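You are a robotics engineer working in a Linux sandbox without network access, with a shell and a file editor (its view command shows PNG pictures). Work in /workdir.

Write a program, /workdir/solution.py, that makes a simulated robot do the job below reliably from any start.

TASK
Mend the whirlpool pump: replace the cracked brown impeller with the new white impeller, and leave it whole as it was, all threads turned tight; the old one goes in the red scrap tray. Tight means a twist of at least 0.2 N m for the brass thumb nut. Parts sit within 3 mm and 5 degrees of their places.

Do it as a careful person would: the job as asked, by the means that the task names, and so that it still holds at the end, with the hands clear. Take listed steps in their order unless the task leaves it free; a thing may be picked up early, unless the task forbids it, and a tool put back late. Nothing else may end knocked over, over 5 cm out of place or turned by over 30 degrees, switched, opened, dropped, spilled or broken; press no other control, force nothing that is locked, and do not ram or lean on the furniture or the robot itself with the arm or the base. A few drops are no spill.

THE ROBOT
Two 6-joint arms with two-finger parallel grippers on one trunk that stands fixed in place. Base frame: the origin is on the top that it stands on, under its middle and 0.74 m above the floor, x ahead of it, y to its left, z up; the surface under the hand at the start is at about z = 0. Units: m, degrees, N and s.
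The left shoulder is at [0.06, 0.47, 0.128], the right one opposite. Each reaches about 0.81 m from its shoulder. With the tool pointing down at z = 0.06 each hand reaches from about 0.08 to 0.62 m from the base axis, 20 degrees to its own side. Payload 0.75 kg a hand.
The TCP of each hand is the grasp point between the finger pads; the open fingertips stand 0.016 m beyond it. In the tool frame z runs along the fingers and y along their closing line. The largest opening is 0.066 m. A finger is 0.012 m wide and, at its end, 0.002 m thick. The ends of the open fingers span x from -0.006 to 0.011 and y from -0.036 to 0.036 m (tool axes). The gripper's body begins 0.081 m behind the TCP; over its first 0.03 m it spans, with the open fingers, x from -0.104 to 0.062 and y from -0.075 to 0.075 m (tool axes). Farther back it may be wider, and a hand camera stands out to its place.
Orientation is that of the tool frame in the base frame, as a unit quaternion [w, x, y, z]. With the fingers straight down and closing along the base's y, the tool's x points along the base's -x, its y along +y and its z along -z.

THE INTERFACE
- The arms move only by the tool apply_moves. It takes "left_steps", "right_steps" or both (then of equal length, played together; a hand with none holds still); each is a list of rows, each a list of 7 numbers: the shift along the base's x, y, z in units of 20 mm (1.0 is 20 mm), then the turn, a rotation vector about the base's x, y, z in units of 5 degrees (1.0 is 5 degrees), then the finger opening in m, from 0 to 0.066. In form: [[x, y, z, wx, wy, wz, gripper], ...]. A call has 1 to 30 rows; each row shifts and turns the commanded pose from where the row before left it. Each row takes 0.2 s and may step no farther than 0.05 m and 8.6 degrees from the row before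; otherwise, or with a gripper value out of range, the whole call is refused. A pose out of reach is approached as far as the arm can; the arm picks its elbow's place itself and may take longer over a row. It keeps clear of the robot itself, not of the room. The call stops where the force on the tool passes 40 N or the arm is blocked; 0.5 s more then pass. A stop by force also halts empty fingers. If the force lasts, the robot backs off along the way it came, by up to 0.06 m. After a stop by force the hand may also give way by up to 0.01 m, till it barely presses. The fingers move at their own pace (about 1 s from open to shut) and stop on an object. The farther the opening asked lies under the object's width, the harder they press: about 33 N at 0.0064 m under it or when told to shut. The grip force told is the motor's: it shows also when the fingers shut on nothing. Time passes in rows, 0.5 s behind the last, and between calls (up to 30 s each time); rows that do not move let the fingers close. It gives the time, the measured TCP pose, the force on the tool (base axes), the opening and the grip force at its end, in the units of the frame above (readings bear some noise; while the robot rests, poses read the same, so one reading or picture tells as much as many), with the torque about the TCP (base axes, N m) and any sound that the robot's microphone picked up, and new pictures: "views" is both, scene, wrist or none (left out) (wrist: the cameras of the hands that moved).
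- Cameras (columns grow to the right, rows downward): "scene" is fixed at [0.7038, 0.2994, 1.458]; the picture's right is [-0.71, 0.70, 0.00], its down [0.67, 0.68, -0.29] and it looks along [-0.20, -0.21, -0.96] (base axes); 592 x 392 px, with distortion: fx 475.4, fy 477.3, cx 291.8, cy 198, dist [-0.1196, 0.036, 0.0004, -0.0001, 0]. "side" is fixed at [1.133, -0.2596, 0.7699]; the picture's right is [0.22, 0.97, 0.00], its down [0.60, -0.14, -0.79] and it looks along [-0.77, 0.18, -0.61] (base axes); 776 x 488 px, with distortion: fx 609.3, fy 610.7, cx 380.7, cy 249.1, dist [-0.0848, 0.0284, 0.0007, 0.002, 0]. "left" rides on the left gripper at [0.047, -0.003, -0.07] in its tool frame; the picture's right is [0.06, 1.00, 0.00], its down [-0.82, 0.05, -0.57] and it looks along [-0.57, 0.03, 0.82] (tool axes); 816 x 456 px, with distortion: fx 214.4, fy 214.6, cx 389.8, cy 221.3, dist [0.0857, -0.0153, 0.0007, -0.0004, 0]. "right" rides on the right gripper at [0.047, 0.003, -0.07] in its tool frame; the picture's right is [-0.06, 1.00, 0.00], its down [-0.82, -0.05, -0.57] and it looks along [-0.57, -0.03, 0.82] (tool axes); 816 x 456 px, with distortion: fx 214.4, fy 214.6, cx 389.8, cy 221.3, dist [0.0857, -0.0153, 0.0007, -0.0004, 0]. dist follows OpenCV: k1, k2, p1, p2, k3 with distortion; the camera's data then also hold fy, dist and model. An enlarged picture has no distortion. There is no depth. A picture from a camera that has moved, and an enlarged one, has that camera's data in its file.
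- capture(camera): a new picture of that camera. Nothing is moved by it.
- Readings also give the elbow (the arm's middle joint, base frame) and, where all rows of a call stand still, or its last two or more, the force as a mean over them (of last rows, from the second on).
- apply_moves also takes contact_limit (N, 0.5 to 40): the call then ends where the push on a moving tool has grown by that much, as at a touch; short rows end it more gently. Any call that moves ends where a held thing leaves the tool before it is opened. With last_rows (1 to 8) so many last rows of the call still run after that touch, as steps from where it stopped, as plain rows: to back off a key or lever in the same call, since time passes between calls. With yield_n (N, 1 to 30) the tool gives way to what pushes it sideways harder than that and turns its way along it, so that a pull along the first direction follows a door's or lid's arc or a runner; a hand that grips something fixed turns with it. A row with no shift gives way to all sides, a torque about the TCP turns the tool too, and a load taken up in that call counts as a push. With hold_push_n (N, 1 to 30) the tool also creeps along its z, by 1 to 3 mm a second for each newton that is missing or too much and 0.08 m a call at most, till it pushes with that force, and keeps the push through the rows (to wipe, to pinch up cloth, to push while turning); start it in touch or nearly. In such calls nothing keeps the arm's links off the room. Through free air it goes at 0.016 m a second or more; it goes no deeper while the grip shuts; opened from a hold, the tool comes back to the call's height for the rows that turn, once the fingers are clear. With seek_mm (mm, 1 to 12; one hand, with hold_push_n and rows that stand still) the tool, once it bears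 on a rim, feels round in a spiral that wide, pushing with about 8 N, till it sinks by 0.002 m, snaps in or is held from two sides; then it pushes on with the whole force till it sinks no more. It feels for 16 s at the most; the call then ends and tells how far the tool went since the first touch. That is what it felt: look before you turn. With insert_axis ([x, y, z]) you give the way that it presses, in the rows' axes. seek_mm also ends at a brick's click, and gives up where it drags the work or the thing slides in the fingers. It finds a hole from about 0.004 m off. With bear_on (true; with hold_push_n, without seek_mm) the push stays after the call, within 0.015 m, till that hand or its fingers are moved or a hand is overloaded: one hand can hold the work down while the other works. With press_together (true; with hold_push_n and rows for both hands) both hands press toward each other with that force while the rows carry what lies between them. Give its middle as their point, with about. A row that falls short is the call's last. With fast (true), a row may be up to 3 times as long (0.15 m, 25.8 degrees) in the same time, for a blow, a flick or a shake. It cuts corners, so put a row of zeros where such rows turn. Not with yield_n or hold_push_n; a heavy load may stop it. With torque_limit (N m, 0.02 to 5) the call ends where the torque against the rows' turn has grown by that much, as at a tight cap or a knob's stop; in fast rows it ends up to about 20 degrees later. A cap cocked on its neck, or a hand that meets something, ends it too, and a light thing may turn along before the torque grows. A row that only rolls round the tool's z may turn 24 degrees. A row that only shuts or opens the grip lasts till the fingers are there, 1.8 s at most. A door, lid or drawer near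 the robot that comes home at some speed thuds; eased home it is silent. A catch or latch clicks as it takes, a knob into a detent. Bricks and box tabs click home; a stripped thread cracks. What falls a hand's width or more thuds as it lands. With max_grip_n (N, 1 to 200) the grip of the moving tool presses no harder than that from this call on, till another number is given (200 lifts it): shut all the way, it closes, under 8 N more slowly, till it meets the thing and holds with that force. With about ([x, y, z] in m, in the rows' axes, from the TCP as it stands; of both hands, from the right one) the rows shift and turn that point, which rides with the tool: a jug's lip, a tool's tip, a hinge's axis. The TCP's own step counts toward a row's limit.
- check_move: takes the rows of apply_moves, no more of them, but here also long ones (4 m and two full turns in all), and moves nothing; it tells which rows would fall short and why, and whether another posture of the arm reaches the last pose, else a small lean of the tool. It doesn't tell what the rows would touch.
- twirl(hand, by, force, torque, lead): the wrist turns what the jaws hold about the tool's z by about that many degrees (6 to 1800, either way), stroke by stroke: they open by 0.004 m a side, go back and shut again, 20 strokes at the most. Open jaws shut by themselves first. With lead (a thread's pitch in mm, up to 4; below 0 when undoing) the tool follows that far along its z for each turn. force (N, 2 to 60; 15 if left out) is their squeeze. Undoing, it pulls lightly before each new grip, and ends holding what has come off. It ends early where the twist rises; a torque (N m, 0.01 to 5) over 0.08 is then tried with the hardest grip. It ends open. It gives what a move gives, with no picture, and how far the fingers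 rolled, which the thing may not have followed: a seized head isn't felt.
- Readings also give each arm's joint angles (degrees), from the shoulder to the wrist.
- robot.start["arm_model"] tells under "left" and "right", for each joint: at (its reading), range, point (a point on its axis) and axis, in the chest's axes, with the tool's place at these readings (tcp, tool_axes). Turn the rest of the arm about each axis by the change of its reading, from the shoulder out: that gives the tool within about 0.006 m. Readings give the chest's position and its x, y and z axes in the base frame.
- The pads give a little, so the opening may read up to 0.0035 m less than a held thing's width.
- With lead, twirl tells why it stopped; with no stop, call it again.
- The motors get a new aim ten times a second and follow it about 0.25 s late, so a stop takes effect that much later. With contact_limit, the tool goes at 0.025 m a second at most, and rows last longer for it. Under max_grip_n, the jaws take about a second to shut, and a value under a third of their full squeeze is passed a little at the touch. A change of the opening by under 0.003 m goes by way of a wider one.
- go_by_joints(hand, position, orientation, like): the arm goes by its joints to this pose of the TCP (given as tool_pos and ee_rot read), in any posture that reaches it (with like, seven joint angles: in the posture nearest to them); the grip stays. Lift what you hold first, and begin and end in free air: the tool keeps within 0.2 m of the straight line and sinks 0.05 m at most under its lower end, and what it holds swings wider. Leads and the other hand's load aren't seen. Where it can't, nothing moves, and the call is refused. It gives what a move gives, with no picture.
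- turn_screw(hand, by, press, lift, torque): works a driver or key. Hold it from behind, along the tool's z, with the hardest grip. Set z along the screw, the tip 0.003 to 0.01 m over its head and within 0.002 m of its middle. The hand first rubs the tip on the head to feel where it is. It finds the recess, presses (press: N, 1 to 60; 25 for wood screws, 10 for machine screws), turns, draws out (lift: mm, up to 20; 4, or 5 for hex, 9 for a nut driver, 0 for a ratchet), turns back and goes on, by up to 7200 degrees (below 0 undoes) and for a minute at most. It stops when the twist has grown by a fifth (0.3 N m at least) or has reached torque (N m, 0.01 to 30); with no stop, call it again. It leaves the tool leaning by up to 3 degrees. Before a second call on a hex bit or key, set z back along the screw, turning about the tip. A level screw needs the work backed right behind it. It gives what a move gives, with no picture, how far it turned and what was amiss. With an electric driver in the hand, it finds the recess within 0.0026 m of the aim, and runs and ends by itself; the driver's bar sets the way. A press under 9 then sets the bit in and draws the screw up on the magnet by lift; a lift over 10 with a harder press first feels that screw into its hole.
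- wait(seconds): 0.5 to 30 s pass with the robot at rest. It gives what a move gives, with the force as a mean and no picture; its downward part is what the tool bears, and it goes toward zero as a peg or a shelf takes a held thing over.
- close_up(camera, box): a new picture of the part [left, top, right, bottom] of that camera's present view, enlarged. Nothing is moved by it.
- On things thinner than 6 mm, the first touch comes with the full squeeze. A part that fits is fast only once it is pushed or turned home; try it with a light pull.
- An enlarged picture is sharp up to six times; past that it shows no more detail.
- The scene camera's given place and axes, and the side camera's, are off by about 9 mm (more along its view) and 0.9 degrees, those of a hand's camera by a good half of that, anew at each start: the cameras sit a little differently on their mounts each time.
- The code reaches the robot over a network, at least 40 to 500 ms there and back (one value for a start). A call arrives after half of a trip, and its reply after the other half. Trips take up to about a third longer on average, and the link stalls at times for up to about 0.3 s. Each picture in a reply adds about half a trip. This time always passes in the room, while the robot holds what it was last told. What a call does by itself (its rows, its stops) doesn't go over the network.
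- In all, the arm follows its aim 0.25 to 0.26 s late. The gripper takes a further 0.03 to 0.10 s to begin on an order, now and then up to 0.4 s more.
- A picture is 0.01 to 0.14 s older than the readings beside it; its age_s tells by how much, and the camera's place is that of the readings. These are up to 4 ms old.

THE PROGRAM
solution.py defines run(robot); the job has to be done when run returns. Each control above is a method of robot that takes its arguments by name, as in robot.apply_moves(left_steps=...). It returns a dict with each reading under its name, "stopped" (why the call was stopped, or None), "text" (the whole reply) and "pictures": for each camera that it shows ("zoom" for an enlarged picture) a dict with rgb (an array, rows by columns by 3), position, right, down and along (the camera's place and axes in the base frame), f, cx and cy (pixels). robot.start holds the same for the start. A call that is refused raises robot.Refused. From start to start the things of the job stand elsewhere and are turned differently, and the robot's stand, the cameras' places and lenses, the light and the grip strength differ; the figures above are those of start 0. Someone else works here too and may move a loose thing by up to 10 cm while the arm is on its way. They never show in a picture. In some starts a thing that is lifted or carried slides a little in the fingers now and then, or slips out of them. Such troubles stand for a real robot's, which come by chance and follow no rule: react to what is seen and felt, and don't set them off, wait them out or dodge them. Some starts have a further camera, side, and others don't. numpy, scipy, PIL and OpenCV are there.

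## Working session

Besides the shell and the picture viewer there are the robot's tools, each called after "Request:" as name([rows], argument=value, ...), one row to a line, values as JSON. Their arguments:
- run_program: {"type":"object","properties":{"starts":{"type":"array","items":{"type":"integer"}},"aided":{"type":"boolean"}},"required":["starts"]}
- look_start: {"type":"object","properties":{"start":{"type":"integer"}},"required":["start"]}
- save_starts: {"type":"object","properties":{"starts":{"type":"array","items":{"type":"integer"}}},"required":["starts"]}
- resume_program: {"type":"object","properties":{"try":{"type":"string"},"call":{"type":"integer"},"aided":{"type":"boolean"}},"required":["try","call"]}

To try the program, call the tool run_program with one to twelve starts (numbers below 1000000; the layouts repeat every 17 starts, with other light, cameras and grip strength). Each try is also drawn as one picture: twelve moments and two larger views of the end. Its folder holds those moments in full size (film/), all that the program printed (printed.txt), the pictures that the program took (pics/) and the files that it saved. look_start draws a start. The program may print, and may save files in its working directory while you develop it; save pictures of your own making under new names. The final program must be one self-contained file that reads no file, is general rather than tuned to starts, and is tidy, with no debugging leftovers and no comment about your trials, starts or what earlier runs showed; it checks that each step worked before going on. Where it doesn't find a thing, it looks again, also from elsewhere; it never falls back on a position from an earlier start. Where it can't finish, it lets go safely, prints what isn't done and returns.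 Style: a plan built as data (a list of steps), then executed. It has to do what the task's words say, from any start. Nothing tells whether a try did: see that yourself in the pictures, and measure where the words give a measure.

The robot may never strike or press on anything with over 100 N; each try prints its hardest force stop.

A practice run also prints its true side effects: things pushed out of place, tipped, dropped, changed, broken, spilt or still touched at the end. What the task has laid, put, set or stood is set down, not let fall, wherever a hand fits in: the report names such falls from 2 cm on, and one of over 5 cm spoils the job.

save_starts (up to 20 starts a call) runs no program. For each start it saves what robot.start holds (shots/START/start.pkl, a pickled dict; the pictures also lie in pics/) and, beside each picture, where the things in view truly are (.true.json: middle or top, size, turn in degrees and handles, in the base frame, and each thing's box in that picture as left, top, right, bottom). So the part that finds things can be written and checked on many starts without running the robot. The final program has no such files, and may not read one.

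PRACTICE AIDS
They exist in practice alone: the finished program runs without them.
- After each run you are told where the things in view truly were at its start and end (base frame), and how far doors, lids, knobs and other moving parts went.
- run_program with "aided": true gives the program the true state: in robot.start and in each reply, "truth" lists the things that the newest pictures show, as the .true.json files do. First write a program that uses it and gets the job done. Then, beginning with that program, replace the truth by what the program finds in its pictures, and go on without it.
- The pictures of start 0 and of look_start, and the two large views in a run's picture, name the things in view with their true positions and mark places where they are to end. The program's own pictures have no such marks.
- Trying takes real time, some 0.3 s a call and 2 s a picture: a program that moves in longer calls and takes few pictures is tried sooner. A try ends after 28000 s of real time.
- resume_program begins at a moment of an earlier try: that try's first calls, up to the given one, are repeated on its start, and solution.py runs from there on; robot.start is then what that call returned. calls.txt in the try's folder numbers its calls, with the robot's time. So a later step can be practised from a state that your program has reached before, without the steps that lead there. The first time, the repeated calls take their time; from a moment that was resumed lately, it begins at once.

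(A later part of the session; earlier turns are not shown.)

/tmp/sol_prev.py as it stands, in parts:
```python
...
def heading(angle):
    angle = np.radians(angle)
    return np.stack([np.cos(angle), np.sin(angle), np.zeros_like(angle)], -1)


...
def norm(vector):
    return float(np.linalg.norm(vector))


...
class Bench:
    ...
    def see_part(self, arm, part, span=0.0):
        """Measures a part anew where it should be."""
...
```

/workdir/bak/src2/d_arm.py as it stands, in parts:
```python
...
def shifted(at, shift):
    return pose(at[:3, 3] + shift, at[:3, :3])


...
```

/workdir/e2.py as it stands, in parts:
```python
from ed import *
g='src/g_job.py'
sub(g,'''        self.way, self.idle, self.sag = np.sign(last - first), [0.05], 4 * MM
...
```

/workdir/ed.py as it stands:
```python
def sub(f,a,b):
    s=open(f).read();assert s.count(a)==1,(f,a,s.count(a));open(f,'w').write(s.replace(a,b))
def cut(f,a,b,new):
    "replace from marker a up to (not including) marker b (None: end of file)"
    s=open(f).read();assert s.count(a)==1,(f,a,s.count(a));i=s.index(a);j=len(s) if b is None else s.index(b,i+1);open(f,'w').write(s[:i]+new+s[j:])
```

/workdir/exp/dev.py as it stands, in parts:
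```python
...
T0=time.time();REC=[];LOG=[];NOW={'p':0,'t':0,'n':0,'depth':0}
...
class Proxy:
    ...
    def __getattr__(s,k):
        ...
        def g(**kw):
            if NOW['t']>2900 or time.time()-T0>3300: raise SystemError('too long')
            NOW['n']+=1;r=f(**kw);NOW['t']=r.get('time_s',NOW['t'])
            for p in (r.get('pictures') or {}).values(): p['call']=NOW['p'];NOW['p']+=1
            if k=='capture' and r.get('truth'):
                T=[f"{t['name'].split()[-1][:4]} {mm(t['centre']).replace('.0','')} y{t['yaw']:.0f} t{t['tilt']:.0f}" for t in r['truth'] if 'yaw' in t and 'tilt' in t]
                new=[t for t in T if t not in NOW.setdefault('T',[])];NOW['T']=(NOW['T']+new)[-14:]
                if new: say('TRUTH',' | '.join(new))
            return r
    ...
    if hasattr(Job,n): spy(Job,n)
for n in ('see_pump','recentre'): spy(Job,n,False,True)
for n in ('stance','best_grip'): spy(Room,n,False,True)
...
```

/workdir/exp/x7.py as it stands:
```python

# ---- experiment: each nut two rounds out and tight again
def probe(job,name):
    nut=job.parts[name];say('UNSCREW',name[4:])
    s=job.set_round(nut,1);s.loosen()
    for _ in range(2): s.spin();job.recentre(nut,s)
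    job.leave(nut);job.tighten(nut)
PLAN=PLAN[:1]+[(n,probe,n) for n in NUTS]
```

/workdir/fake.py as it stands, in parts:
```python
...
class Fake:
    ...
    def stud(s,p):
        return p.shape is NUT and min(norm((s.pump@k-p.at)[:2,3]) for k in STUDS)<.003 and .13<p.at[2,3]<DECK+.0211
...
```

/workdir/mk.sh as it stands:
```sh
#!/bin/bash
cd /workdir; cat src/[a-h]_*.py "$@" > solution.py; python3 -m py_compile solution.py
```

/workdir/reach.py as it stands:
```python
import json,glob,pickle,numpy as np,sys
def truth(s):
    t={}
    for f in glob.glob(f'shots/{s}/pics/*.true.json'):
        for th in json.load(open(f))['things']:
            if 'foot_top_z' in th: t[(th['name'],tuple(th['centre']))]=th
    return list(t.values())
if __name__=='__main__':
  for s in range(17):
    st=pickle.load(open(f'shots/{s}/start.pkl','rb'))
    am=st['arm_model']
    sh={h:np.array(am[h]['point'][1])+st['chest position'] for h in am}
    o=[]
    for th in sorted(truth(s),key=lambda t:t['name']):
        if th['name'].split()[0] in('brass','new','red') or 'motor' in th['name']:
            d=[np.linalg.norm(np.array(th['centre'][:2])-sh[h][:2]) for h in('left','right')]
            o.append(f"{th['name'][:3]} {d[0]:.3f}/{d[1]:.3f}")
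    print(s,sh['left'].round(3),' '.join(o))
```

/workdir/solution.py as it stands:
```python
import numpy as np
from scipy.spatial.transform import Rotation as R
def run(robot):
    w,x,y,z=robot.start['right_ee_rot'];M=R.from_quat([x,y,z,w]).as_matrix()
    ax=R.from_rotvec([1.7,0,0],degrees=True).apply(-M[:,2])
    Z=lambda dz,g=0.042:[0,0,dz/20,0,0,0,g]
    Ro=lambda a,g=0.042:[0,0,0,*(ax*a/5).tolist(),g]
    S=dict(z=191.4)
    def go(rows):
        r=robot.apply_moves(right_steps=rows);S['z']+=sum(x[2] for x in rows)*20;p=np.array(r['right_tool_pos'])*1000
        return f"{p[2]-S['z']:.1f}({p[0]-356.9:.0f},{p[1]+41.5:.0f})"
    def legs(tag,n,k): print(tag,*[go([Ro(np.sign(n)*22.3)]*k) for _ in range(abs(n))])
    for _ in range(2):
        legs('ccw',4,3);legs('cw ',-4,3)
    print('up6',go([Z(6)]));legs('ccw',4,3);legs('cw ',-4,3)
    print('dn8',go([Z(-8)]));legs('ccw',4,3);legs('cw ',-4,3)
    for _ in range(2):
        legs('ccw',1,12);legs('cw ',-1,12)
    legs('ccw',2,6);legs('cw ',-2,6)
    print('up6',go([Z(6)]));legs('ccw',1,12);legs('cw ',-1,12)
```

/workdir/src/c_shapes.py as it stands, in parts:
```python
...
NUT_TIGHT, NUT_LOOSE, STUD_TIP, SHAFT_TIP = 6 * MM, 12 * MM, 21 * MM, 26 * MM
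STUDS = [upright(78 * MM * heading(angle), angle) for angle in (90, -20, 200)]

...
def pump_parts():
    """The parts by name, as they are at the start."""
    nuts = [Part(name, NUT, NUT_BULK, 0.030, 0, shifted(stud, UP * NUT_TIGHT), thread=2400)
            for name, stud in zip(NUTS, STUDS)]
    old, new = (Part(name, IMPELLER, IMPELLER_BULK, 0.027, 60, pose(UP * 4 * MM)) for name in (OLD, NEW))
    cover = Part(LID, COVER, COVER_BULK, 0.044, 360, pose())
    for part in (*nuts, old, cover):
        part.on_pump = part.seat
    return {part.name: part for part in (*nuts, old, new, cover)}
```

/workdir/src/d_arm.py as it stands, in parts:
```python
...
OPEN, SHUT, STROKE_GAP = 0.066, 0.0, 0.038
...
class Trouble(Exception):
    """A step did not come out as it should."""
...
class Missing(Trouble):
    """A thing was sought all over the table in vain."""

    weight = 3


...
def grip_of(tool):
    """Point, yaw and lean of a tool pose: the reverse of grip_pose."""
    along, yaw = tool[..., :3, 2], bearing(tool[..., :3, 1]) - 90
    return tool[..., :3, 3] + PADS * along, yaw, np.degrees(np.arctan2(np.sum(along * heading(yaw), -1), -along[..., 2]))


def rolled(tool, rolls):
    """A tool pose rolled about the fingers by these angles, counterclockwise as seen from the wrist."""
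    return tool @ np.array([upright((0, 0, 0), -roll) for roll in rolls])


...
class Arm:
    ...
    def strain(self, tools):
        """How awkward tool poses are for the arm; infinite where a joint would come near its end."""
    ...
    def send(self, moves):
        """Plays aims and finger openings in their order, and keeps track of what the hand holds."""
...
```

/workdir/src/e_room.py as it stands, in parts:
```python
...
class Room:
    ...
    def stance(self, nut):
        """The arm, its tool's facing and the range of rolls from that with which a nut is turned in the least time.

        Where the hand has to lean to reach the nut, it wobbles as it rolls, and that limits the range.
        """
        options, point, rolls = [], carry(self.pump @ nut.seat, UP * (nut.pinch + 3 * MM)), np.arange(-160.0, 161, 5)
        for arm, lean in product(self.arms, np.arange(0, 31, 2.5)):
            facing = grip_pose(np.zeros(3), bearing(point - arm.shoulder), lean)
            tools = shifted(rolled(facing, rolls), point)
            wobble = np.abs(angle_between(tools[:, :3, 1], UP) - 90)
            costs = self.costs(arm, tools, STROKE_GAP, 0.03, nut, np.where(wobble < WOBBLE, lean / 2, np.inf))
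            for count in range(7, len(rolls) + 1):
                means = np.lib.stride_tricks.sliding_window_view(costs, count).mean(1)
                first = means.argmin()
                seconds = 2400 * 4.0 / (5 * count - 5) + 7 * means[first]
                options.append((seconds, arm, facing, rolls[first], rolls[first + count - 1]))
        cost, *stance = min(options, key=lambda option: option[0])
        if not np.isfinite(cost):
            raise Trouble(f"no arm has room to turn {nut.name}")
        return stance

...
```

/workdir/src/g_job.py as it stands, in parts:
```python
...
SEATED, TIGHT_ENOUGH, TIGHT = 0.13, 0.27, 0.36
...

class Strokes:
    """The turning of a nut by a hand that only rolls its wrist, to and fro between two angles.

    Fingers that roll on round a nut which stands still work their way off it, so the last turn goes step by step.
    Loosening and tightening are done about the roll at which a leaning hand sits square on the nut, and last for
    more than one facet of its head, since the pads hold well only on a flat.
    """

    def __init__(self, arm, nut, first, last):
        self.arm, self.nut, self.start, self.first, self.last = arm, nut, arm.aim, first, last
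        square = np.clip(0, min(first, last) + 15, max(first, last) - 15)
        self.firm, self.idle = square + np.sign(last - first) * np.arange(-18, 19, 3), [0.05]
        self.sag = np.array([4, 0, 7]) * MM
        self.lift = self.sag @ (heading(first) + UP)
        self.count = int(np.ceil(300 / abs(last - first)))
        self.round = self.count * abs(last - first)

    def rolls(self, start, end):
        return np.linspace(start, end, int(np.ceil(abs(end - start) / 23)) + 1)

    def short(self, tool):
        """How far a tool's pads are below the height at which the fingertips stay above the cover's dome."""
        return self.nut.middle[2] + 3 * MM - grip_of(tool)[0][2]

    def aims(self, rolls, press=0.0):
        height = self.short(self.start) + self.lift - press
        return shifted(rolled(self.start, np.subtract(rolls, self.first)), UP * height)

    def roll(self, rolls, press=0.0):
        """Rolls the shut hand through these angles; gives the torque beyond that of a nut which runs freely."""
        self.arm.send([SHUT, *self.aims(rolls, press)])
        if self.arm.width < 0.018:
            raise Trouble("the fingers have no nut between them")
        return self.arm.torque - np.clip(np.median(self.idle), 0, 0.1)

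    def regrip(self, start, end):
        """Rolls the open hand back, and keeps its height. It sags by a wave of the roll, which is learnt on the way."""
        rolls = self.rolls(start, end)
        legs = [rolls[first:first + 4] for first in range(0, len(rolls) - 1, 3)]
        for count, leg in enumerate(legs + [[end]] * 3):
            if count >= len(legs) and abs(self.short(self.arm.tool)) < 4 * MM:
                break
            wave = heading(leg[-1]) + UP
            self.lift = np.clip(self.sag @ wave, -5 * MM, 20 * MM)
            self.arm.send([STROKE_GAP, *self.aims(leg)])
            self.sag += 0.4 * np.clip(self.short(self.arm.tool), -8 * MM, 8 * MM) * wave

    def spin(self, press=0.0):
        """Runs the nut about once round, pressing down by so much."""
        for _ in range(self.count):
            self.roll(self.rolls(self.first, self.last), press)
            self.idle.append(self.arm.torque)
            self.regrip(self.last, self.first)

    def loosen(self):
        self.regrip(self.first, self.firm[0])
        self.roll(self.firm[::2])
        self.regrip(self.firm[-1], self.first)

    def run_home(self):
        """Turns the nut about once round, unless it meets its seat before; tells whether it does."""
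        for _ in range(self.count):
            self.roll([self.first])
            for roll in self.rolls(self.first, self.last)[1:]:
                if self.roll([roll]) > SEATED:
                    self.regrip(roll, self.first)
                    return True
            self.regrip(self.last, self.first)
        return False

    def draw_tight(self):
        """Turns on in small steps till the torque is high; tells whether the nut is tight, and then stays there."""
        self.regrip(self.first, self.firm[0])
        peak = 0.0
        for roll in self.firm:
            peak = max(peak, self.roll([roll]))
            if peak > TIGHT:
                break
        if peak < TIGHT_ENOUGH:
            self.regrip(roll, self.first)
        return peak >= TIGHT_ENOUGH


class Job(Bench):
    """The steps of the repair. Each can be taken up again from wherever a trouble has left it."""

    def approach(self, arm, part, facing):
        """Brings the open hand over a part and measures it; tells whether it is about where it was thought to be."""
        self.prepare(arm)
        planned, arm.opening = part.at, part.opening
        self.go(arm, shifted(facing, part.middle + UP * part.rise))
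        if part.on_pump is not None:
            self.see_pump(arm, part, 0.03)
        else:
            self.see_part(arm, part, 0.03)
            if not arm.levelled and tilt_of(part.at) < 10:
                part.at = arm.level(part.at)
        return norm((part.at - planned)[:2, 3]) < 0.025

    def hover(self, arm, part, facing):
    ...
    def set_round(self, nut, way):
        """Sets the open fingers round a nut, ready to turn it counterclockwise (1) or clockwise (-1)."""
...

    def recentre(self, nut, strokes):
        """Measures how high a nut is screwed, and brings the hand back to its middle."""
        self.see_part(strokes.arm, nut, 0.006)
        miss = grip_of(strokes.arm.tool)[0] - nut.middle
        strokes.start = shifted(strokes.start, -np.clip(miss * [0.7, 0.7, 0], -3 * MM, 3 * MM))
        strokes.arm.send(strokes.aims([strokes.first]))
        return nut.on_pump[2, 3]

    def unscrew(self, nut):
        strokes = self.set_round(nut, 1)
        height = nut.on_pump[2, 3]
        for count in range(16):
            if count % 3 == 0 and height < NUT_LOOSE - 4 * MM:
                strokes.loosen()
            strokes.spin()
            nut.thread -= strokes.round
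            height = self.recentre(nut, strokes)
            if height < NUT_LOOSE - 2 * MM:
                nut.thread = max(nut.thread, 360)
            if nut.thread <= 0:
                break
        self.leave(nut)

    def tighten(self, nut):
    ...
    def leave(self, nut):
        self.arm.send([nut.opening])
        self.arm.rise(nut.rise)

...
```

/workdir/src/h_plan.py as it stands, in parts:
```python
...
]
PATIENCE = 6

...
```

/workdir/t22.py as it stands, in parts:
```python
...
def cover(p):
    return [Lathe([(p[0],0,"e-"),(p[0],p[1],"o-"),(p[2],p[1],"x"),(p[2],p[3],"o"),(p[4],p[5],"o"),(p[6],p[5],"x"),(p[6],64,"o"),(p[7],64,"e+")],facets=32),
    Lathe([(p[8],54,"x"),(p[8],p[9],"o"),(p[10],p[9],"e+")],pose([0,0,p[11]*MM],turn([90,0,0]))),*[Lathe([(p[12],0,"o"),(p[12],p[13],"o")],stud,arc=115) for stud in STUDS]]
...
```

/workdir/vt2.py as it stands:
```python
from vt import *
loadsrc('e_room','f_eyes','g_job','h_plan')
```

```bash
cd /workdir; python3 - <<'EOF'
from ed import *
cut('src/g_job.py','class Strokes:','class Job(Bench):','''class Strokes:
    """The turning of a nut by a hand that only rolls its wrist, to and fro between two angles.

    Fingers that roll on round a nut which stands still work their way off it, so the last turn goes step by step.
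    Loosening and tightening are done about the roll at which a leaning hand sits square on the nut, and last for
    more than one facet of its head, since the pads hold well only on a flat.
    """

    def __init__(self, arm, nut, first, last):
        self.arm, self.nut, self.first, self.last, self.roll = arm, nut, first, last, first
        self.way, self.sweep = np.sign(last - first), abs(last - first)
        self.count = int(np.ceil(200 / self.sweep))
        self.firm = np.clip(0, min(first, last) + 15, max(first, last) - 15) + self.way * np.arange(-18, 19, 3)
        self.wave, self.idle = np.outer(UP, [5, 0, 5]) * MM, [0.05]

    def miss(self, tool):
        """The way from a tool's pads to the nut's axis, at the height that keeps the fingertips above the cover."""
        return self.nut.middle + UP * 3 * MM - grip_of(tool)[0]

    def lead(self, roll):
        """How far the aim has to lie beyond the hand. That is a wave of the roll, which is learnt on the way."""
        return np.clip(self.wave @ (heading(roll) + UP), -6 * MM, np.array([6, 6, 20]) * MM)

    def steps(self, end, size):
        return np.linspace(self.roll, end, int(np.ceil(abs(end - self.roll) / size)) + 1)[1:]

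    def move(self, opening, shift, rolls):
        turns, self.roll = np.subtract([self.roll, *rolls], self.roll), rolls[-1]
        self.arm.send([opening, *shifted(rolled(self.arm.aim, turns), shift)])

    def glide(self, *rolls):
        """Rolls the open hand round the nut through these angles."""
        self.move(STROKE_GAP, self.miss(self.arm.aim) + self.lead(rolls[-1]), rolls)
        self.wave += 0.4 * np.outer(np.clip(self.miss(self.arm.tool), -8 * MM, 8 * MM), heading(self.roll) + UP)

    def regrip(self, end):
        for roll in self.steps(end, 69):
            self.glide(roll)

    def centre(self):
        """Centres the open hand on the nut, for one that grips it off its middle drags the pump along."""
        for _ in range(4):
            miss = self.miss(self.arm.tool)
            if norm(miss[:2]) < 1.5 * MM and abs(miss[2]) < 4 * MM:
                return
            self.glide(self.roll + 20 * self.way, self.roll)
        if norm(self.miss(self.arm.tool)[:2]) > 4 * MM:
            raise Trouble(f"the fingers do not stay round {self.nut.name}")

    def bearing_down(self, end):
        """The drop of the aim with which a hand that grips here lifts the nut nowhere on its way to an angle."""
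        return (self.arm.aim - self.arm.read)[2, 3] - min(self.lead(self.roll)[2], self.lead(end)[2])

    def turn(self, rolls, drop=0.0):
        """Rolls the shut hand through these angles; gives the torque beyond that of a nut which runs freely."""
        self.move(SHUT, -UP * drop, rolls)
        if self.arm.width < 0.018:
            raise Trouble("the fingers have no nut between them")
        return self.arm.torque - np.clip(np.median(self.idle), 0, 0.1)

    def spin(self, press, most=np.inf):
        """Runs the nut most of the way round, but by so many degrees at most; gives the degrees."""
        turned = 0.0
        while turned < min(most, 200):
            sweep = np.clip(most - turned, 30, self.sweep)
            end, turned = self.first + self.way * sweep, turned + sweep
            self.centre()
            self.turn(self.steps(end, 23), self.bearing_down(end) + press)
            self.idle.append(self.arm.torque)
            self.regrip(self.first)
        return turned

    def loosen(self):
        self.regrip(self.firm[0])
        self.centre()
        self.turn(self.firm[2::2])
        self.regrip(self.first)

    def run_home(self):
        """Turns the nut most of the way round, unless it meets its seat before; tells whether it does."""
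        for _ in range(self.count):
            self.centre()
            self.turn([self.first], self.bearing_down(self.last))
            seated = any(self.turn([roll]) > SEATED for roll in self.steps(self.last, 23))
            self.regrip(self.first)
            if seated:
                return True
        return False

    def draw_tight(self):
        """Turns on in small steps till the torque is high; tells whether the nut is tight, and then stays there."""
        self.regrip(self.firm[0])
        self.centre()
        peak = 0.0
        for roll in self.firm:
            peak = max(peak, self.turn([roll]))
            if peak > TIGHT:
                break
        if peak < TIGHT_ENOUGH:
            self.regrip(self.first)
        return peak >= TIGHT_ENOUGH


''')
cut('src/g_job.py','    def recentre(self, nut, strokes):','        self.leave(nut)\n        height = self.see_pump','''    def gauge(self, nut):
        """Measures a nut between the open fingers; gives how high it is screwed."""
        self.see_part(self.arm, nut, 0.006)
        return nut.on_pump[2, 3]

    def unscrew(self, nut):
        """Turns a nut till it is off its thread, and keeps it down on its stud."""
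        strokes = self.set_round(nut, 1)
        height = nut.on_pump[2, 3]
        for count in range(24):
            if count % 4 == 0 and height < NUT_LOOSE - 4 * MM:
                strokes.loosen()
            nut.thread -= strokes.spin(3 * MM * (height > NUT_LOOSE - 3 * MM), nut.thread)
            height = self.gauge(nut)
            if height < NUT_LOOSE - 2 * MM:
                nut.thread = max(nut.thread, 360)
            if nut.thread <= 0:
                break
        self.leave(nut)

    def tighten(self, nut):
        """Starts a nut on its thread, runs it down to its seat and draws it tight."""
        strokes = self.set_round(nut, -1)
        height, free, tight = nut.on_pump[2, 3], THREAD - 200, False
        for _ in range(20):
            seated = False
            if height > NUT_TIGHT + 1.7 * MM and free > 0:
                free -= strokes.spin(5 * MM * (height > NUT_LOOSE - 1.5 * MM), free)
            else:
                seated = strokes.run_home()
            height = self.gauge(nut)
            tight = seated and strokes.draw_tight()
            if tight:
                break
''')
sub('src/g_job.py','''        return norm((part.at - planned)[:2, 3]) < 0.025
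''','''        hover = shifted(facing, part.middle + UP * (part.rise - 0.018))
        return norm((part.at - planned)[:2, 3]) < 0.025 and np.isfinite(arm.strain(hover))
''')
sub('src/g_job.py','tells whether it is about where it was thought to be."""','tells whether it is about where it was, and in reach."""')
sub('src/c_shapes.py','STUDS = [','THREAD = 6 * 360\nSTUDS = [')
sub('src/c_shapes.py','thread=2400)','thread=THREAD + 180)')
sub('src/e_room.py','STROKE_GAP, 0.03, nut','STROKE_GAP, 0.036, nut')
sub('src/h_plan.py','PATIENCE = 6','PATIENCE = 10')
sub('src/d_arm.py','    weight = 3','    weight = 4')
sub('exp/dev.py',"('see_pump','recentre')","('see_pump','gauge')")
sub('exp/dev.py',"NOW['t']>2900 or time.time()-T0>3300","NOW['t']>3600 or time.time()-T0>4800")
EOF
grep -n "recentre\|\.round\|Strokes" fake.py exp/x7.py src/*.py | head; cat fake.py | head -80
```

```text
fake.py:39:            if np.isinf(arm.strain(c)): s.note.append(f'strain@{s.t:.0f}{h[0]}{np.round([*grip_of(c)[0],*grip_of(c)[1:]],2).tolist()}') if not s.note or not s.note[-1].startswith('strain') else 0
exp/x7.py:6:    for _ in range(2): s.spin();job.recentre(nut,s)
src/b_fit.py:42:        spot = np.where(inside[..., None], pixels, 0).round().astype(int)
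src/b_fit.py:102:        spot = np.where(seen[..., None], pixels, 0).round().astype(int)
src/b_fit.py:327:        bins = np.round(np.arctan2(normals[:, 1], normals[:, 0]) * 8 / np.pi).astype(int)
src/b_fit.py:334:        spot = np.where(seen[..., None], pixels, 0).round().astype(int)
src/f_eyes.py:231:        self.sweep("the pump", self.overlook, self.round_about(self.room.pump[:3, 3], 0.15))
src/f_eyes.py:238:            self.sweep("the red tray", self.see_tray, self.round_about(self.room.tray[:3, 3], 0.18))
src/f_eyes.py:257:        yield from self.round_about(last, 0.13)
src/g_job.py:10:class Strokes:
# offline stand-in for the robot: perfect vision, crude contacts; checks logic, row limits and planning
from vt2 import *
import vt,time,sys,io,contextlib
exec(open('/workdir/reach.py').read().split("if __name__")[0])
G=vt.__dict__
from vt import *
def scenefile(n):
    for d in sorted(glob.glob('runs/011_start*')+[d for d in glob.glob('runs/*_start*') if int(d[5:8])>=17]):
        f=[f for f in sorted(glob.glob(d+'/pics/0*_scene.png')) if '000_' not in f]
        if f and int(d.split('start')[1])%17==n: return f[0]
    return f'shots/{n}/pics/000_scene.png'
class Refused(Exception): pass
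class Fake:
    Refused=Refused
    def __init__(s,n,seed=0,move=False):
        s.start=pickle.load(open(f'shots/{n}/start.pkl','rb'));s.n=n;s.t=0;s.rng=np.random.default_rng(seed)
        T=truth(n);g=lambda k:[t for t in T if k in t['name']]
        U=lambda t,z:upright([*t['centre'][:2],z],t['yaw'])
        s.pump=U(g('motor')[0],DECK);s.leaf=U(g('leaflet')[0],0);w=g('white')[0];s.white=U(w,w['centre'][2]-.016)
        s.scene=View(loadpic(scenefile(n)))
        s.tray=U(g('red')[0],0) if g('red') else SP(s.scene,s.scene.pose,TRAY_COLOURS,np.array([.25,0,0]),.6,.02,np.arange(0,180,20))[1]
        s.parts=pump_parts()
        for p in s.parts.values(): p.at=s.pump@p.seat if p.on_pump is not None else s.white
        s.cmd={h:toolpose(s.start,h) for h in('left','right')};s.w={h:.066 for h in s.cmd};s.held={h:None for h in s.cmd};s.act=dict(s.cmd);s.tq=0;s.calls=0;s.pics=0;s.note=[]
    def stud(s,p):
        return p.shape is NUT and min(norm((s.pump@k-p.at)[:2,3]) for k in STUDS)<.003 and .13<p.at[2,3]<DECK+.0211
    def reply(s,h,stopped=None,text=''):
        r={'time_s':s.t,'stopped':stopped,'text':text}
        for k in s.cmd:
            x,y,z,w=Rotation.from_matrix(s.act[k][:3,:3]).as_quat()
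            r.update({k+'_tool_pos':s.act[k][:3,3].tolist(),k+'_ee_rot':[w,x,y,z],k+'_width':s.w[k],k+'_joint angles':[0]*7,k+'_force':[0,0,(s.act[k][2,3]-s.cmd[k][2,3])*2000],k+'_wrist_torque':[0,0,s.tq]})
        return r
    def apply_moves(s,left_steps=None,right_steps=None,max_grip_n=None):
        h='left' if left_steps else 'right';rows=left_steps or right_steps;assert 1<=len(rows)<=30;s.calls+=1;s.t+=.9;arm=[a for a in s.job.arms if a.side==h][0]
        for r in rows:
            d,w=np.array(r[:3])*.02,np.array(r[3:6])*5;c=s.cmd[h];s.t+=.2
            assert norm(d)<=.05 and 0<=r[6]<=.066 and (norm(w)<=8.6 or(norm(w)<=24 and norm(d)<1e-6 and norm(np.cross(w,c[:3,2]))<1e-3)),r
            s.cmd[h]=c=pose(c[:3,3]+d,turn(w)@c[:3,:3]);s.act[h]=c.copy()
            if np.isinf(arm.strain(c)): s.note.append(f'strain@{s.t:.0f}{h[0]}{np.round([*grip_of(c)[0],*grip_of(c)[1:]],2).tolist()}') if not s.note or not s.note[-1].startswith('strain') else 0
            g=s.job.room.clearance(arm,c,r[6],None,False) if 0 else 0
            if r[6]>.03:
                s.w[h]=r[6];s.held[h]=None;s.tq=0
            elif not s.held[h]:
                s.t+=.6;p=min(s.parts.values(),key=lambda p:norm(p.middle-grip_of(c)[0]))
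                if norm(p.middle-grip_of(c)[0])<.012: s.held[h]=[p,inverse(c)@p.at];s.w[h]=p.width
                else: s.w[h]=0
            if s.held[h]:
                p,g=s.held[h];at=c@g
                if s.stud(p):
                    dy=wrap(yaw_of(at)-yaw_of(p.at));z=p.at[2,3]-DECK
                    if z<NUT_LOOSE-1e-5 or (abs(dy)>1 and z<NUT_LOOSE+1e-5):
                        z=min(z+dy/360*MM*.96,NUT_LOOSE);p.at=upright([*p.at[:2,3],DECK+max(z,NUT_TIGHT)],yaw_of(at))
                        if z<NUT_TIGHT:
                            s.tq=min(s.tq+abs(dy)*.1,.6)
                        continue
                r_=norm((at-s.pump)[:2,3]);low=0 if r_>.1 else DECK+(NUT_LOOSE if p.shape is NUT else p.seat[2,3])
                up=max(0,low-at[2,3]);s.act[h]=shifted(c,UP*up);p.at=s.act[h]@g
        return s.reply(h)
    def go_by_joints(s,hand,position,orientation,like):
        w,x,y,z=orientation;n=pose(position,Rotation.from_quat([x,y,z,w]).as_matrix());assert norm(turn_vector(n@inverse(s.cmd[hand])))<3,turn_vector(n@inverse(s.cmd[hand]))
        s.cmd[hand]=s.act[hand]=n;return s.reply(hand)
    def capture(s,camera):
        s.pics+=1;return {'pictures':{'scene':loadpic(scenefile(s.n))}}
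SP=G['search_pattern']
def sp(view,camera,pattern,middle,*a):
    return 1.0,(F.leaf if pattern is LEAFLET_COLOURS else F.tray if pattern is TRAY_COLOURS else F.parts[NEW].at if pattern is IMPELLER_COLOURS else upright(F.pump[:3,3])).copy()
def fit(arm,views,shape,guess,slack):
    if shape is NUT or shape is IMPELLER or shape is COVER:
        p=min([p for p in F.parts.values() if p.shape is shape],key=lambda p:norm((p.at-guess)[:3,3]))
        if norm((p.at-guess)[:3,3])>.03: return guess,.1
        per=p.period or .01;d=yaw_of(inverse(p.at)@guess)
        return p.at@upright((0,0,0),round(d/per)*per),.8
    return F.pump.copy(),.8
def look(arm,point=None,radius=0): F.pics+=1+(point is not None);F.t+=.6;return [None]
def cal(arm): arm.calibrated=True;return 1
G['search_pattern']=sp;Arm.fit=fit;Arm.find=lambda arm,v,shape,gs,span,sl,keep=4:fit(arm,v,shape,gs[len(gs)//2],sl);Arm.look=look;Arm.mask=lambda*a:None;Arm.calibrate=cal
init=Job.__init__
def ji(self,robot): init(self,robot);robot.job=self
Job.__init__=ji
def spy(cls,name,fmt):
```

```bash
cd /workdir; export OMP_NUM_THREADS=1; ./mk.sh; (timeout 500 python3 fake.py 2 11 > /tmp/f1.txt 2>&1 &  timeout 500 python3 fake.py 8 12 > /tmp/f2.txt 2>&1; wait); cut -c1-260 /tmp/f1.txt /tmp/f2.txt | tail -40
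```

```text
2 1397s calls 612 pics 239 cpu 112 Tr0/320 Gfir:r0,0c1 P(0.09,-0.18) Tl0/320 Gsec:l0,0c2 P(0.27,0.21) Tr2/285 Gthi:r10,-60c6 P(-0.03,-0.18) Gcov:l10,0c9 P(-0.18,0.18) Gbro:l10,0c3 P(0.06,0.20) Gwhi:l10,15c3 Gcov:l10,0c4 Gfir:r0,0c1 Tr0/320 Gsec:l0,0c1 Tl0/320 
11 1430s calls 627 pics 241 cpu 91 Tl0/305 Gfir:r0,-45c3 P(0.12,-0.15) Tl0/270 Gsec:l0,-15c1 P(0.36,0.21) Tr0/295 Gthi:r0,60c3 P(0.03,-0.21) Gcov:l0,0c6 P(-0.18,0.21) Gbro:l0,0c1 P(0.07,0.24) Gwhi:r10,-15c3 Gcov:l0,0c3 Gfir:r0,0c2 Tl0/305 Gsec:l0,0c1 Tl0/270 G
8 1412s calls 621 pics 247 cpu 111 Tr0/275 Gfir:r0,30c2 P(0.09,-0.18) Tr0/305 Gsec:r0,-75c3 P(0.15,-0.27) Tr10/250 Gthi:r20,-15c7 strain@532r[0.36, -0.04, 0.24, -35.02, -0.0] P(-0.03,-0.18) Gcov:l20,0c11 P(-0.15,0.15) Gbro:l20,0c5 P(0.10,0.15) Gwhi:r0,0c1 Gcov
12 1406s calls 608 pics 237 cpu 89 Tl0/300 Gfir:l0,75c4 P(0.09,0.24) Tr0/320 Gsec:r0,0c2 P(0.42,-0.09) Tl0/320 Gthi:l0,15c2 P(0.39,0.06) Gcov:r0,0c6 P(0.45,-0.24) Gbro:r0,0c0 P(0.22,-0.24) Gwhi:l0,15c2 Gcov:r0,0c2 Gfir:l0,0c3 Tl0/300 Gsec:r0,0c1 Tr0/320 Gthi:l
```

```bash
cd /workdir; cut -c260-600 /tmp/f1.txt /tmp/f2.txt; ./mk.sh exp/dev.py
```

```text
 Gthi:r10,0c7 Tr2/285 []
Gthi:r0,0c3 Tr0/295 []
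v:l20,0c7 Gfir:r0,0c1 Tr0/275 Gsec:r0,0c2 Tr0/305 Gthi:r10,0c7 Tr10/250 []
l0,0c1 Tl0/320 []
```

Request:
run_program(starts=[172,178,181,182], aided=true)

```text
start 172: the program ran to its end; ended at 2175 s after 1106 calls; force stops 0; side effects: none; picture: runs/038_start172/film.png
truly, at the start (base frame, m): pump motor middle [0.277, -0.017, 0.081], turned 147.0 degrees; pump cover middle [0.277, -0.016, 0.167], turned 147.0 degrees; new white impeller middle [0.404, 0.173, 0.016], turned 73.0 degrees; brass thumb nut middle [0.234, -0.082, 0.16], turned 147.0 degrees; brass thumb nut middle [0.353, -0.035, 0.16], turned 147.0 degrees; brass thumb nut middle [0.23, 0.045, 0.16], turned 147.0 degrees; cracked brown impeller middle [0.277, -0.017, 0.155], turned 147.0 degrees; scrap top [0.063, 0.2, 0.004], turned 169.0 degrees; red scrap tray middle [0.063, 0.2, 0.015], turned 169.0 degrees; green spares tray middle [0.546, -0.201, 0.007], turned 124.0 degrees; pump leaflet middle [0.428, -0.406, 0.133], turned 140.0 degrees
truly, at the end (base frame, m): pump motor middle [0.277, -0.019, 0.081], turned 146.0 degrees; pump cover middle [0.278, -0.019, 0.167], turned 146.0 degrees; new white impeller middle [0.277, -0.019, 0.155], turned 27.0 degrees; brass thumb nut middle [0.234, -0.083, 0.16], turned -13.0 degrees; brass thumb nut middle [0.353, -0.037, 0.16], turned 83.0 degrees; brass thumb nut middle [0.231, 0.044, 0.16], turned -80.0 degrees; cracked brown impeller middle [0.07, 0.21, 0.02], turned 140.0 degrees; scrap top [0.063, 0.2, 0.004], turned 169.0 degrees; pump leaflet middle [0.428, -0.406, 0.133], turned 140.0 degrees; yellow t-shirt middle [0.277, -0.573, 0.034]
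find the pump and the things round it
unscrew the first nut and lay it aside
unscrew the second nut and lay it aside
unscrew the third nut and lay it aside
lift the cover off and lay it aside
pull the brown impeller off and put it in the red tray
push the white impeller onto the shaft
put the cover back
screw the first nut on tight
screw the second nut on tight
screw the third nut on tight
take the hands away
The pump is mended.
sim 2174.4 real 3562 cpu 450

start 178: the program ran to its end; ended at 1659 s after 1020 calls; force stops 0; side effects: none; picture: runs/038_start178/film.png
truly, at the start (base frame, m): pump motor middle [0.301, -0.052, 0.081], turned -178.0 degrees; pump cover middle [0.301, -0.052, 0.167], turned -178.0 degrees; new white impeller middle [0.486, -0.253, 0.02], turned -139.0 degrees; brass thumb nut middle [0.304, -0.13, 0.16], turned -178.0 degrees; brass thumb nut middle [0.373, -0.022, 0.16], turned -178.0 degrees; brass thumb nut middle [0.227, -0.028, 0.16], turned -178.0 degrees; cracked brown impeller middle [0.301, -0.052, 0.155], turned -178.0 degrees; scrap top [0.104, 0.15, 0.004], turned 154.0 degrees; red scrap tray middle [0.104, 0.15, 0.015], turned 154.0 degrees; pump leaflet middle [0.428, -0.456, 0.133], turned 142.0 degrees; green spares tray middle [0.516, -0.247, 0.007], turned 135.0 degrees
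truly, at the end (base frame, m): pump motor middle [0.297, -0.044, 0.081], turned 175.0 degrees; pump cover middle [0.299, -0.043, 0.167], turned 175.0 degrees; new white impeller middle [0.297, -0.044, 0.155], turned -66.0 degrees; brass thumb nut middle [0.29, -0.122, 0.16], turned 6.0 degrees; brass thumb nut middle [0.373, -0.025, 0.16], turned 59.0 degrees; brass thumb nut middle [0.227, -0.011, 0.16], turned 97.0 degrees; cracked brown impeller middle [0.103, 0.144, 0.02], turned -158.0 degrees; scrap top [0.104, 0.15, 0.004], turned 154.0 degrees; pump leaflet middle [0.428, -0.456, 0.133], turned 142.0 degrees; yellow t-shirt middle [0.277, -0.644, 0.034]
find the pump and the things round it
unscrew the first nut and lay it aside
unscrew the second nut and lay it aside
   (call 228, t 411.3)
  the second nut does not come off
   (call 240, t 432.8)
  the right arm was stopped in row 10 (right hand): the held thing left the tool; the commanded pose is now the measured one
   (call 254, t 460.6)
  the right arm was stopped in row 8 (right hand): the held thing left the tool; the commanded pose is now the measured one
unscrew the third nut and lay it aside
lift the cover off and lay it aside
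pull the brown impeller off and put it in the red tray
push the white impeller onto the shaft
put the cover back
screw the first nut on tight
screw the second nut on tight
screw the third nut on tight
take the hands away
The pump is mended.
sim 1659.2 real 2730 cpu 383

start 181: the program ran to its end; ended at 1606 s after 928 calls; force stops 0; side effects: none; picture: runs/038_start181/film.png
truly, at the start (base frame, m): pump motor middle [0.253, 0.021, 0.081], turned 107.0 degrees; pump cover middle [0.253, 0.022, 0.167], turned 107.0 degrees; new white impeller middle [0.49, -0.197, 0.02], turned 172.0 degrees; brass thumb nut middle [0.178, -0.001, 0.16], turned 107.0 degrees; brass thumb nut middle [0.299, -0.041, 0.16], turned 107.0 degrees; brass thumb nut middle [0.257, 0.099, 0.16], turned 107.0 degrees; cracked brown impeller middle [0.253, 0.021, 0.155], turned 107.0 degrees; scrap top [0.07, 0.239, 0.004], turned 103.0 degrees; red scrap tray middle [0.07, 0.239, 0.015], turned 103.0 degrees; green spares tray middle [0.497, -0.167, 0.007], turned 129.0 degrees; pump leaflet middle [0.385, -0.382, 0.133], turned 140.0 degrees
truly, at the end (base frame, m): pump motor middle [0.253, 0.021, 0.081], turned 107.0 degrees; pump cover middle [0.253, 0.021, 0.167], turned 106.0 degrees; new white impeller middle [0.253, 0.021, 0.155], turned -132.0 degrees; brass thumb nut middle [0.178, -0.001, 0.16], turned 98.0 degrees; brass thumb nut middle [0.299, -0.041, 0.16], turned -62.0 degrees; brass thumb nut middle [0.257, 0.099, 0.16], turned -69.0 degrees; cracked brown impeller middle [0.068, 0.233, 0.02], turned 82.0 degrees; scrap top [0.07, 0.239, 0.004], turned 103.0 degrees; pump leaflet middle [0.385, -0.382, 0.133], turned 140.0 degrees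; yellow t-shirt middle [0.277, -0.573, 0.034]
find the pump and the things round it
unscrew the first nut and lay it aside
unscrew the second nut and lay it aside
unscrew the third nut and lay it aside
lift the cover off and lay it aside
pull the brown impeller off and put it in the red tray
push the white impeller onto the shaft
put the cover back
screw the first nut on tight
screw the second nut on tight
screw the third nut on tight
take the hands away
The pump is mended.
sim 1605.7 real 2596 cpu 362

start 182: the program ran to its end; ended at 2434 s after 1230 calls; force stops 0; side effects: none; picture: runs/038_start182/film.png
truly, at the start (base frame, m): pump motor middle [0.176, -0.008, 0.081], turned -76.0 degrees; pump cover middle [0.175, -0.008, 0.167], turned -76.0 degrees; new white impeller middle [0.241, 0.181, 0.016], turned 150.0 degrees; brass thumb nut middle [0.251, 0.011, 0.16], turned -76.0 degrees; brass thumb nut middle [0.132, 0.057, 0.16], turned -76.0 degrees; brass thumb nut middle [0.168, -0.085, 0.16], turned -76.0 degrees; cracked brown impeller middle [0.176, -0.008, 0.155], turned -76.0 degrees; scrap top [0.217, -0.238, 0.004], turned -82.0 degrees; red scrap tray middle [0.217, -0.238, 0.015], turned -82.0 degrees; pump leaflet middle [0.426, 0.373, 0.133], turned -88.0 degrees; green spares tray middle [0.222, 0.369, 0.007], turned -98.0 degrees
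truly, at the end (base frame, m): pump motor middle [0.176, -0.008, 0.081], turned -76.0 degrees; pump cover middle [0.176, -0.007, 0.167], turned -76.0 degrees; new white impeller middle [0.176, -0.008, 0.155], turned 104.0 degrees; brass thumb nut middle [0.252, 0.011, 0.16], turned 144.0 degrees; brass thumb nut middle [0.132, 0.057, 0.16], turned 101.0 degrees; brass thumb nut middle [0.168, -0.085, 0.16], turned 143.0 degrees; cracked brown impeller middle [0.208, -0.225, 0.02], turned -83.0 degrees; scrap top [0.217, -0.238, 0.004], turned -82.0 degrees; pump leaflet middle [0.426, 0.373, 0.133], turned -88.0 degrees; green spares tray middle [0.222, 0.369, 0.007], turned -98.0 degrees; red scrap tray middle [0.217, -0.238, 0.015], turned -82.0 degrees
find the pump and the things round it
unscrew the first nut and lay it aside
unscrew the second nut and lay it aside
unscrew the third nut and lay it aside
lift the cover off and lay it aside
pull the brown impeller off and put it in the red tray
push the white impeller onto the shaft
put the cover back
screw the first nut on tight
   (call 705, t 1474.4)
  the first nut does not go on
screw the second nut on tight
screw the third nut on tight
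   (call 1070, t 2136.9)
  the third nut slipped out of the fingers
take the hands away
The pump is mended.
sim 2433.8 real 3820 cpu 409
```

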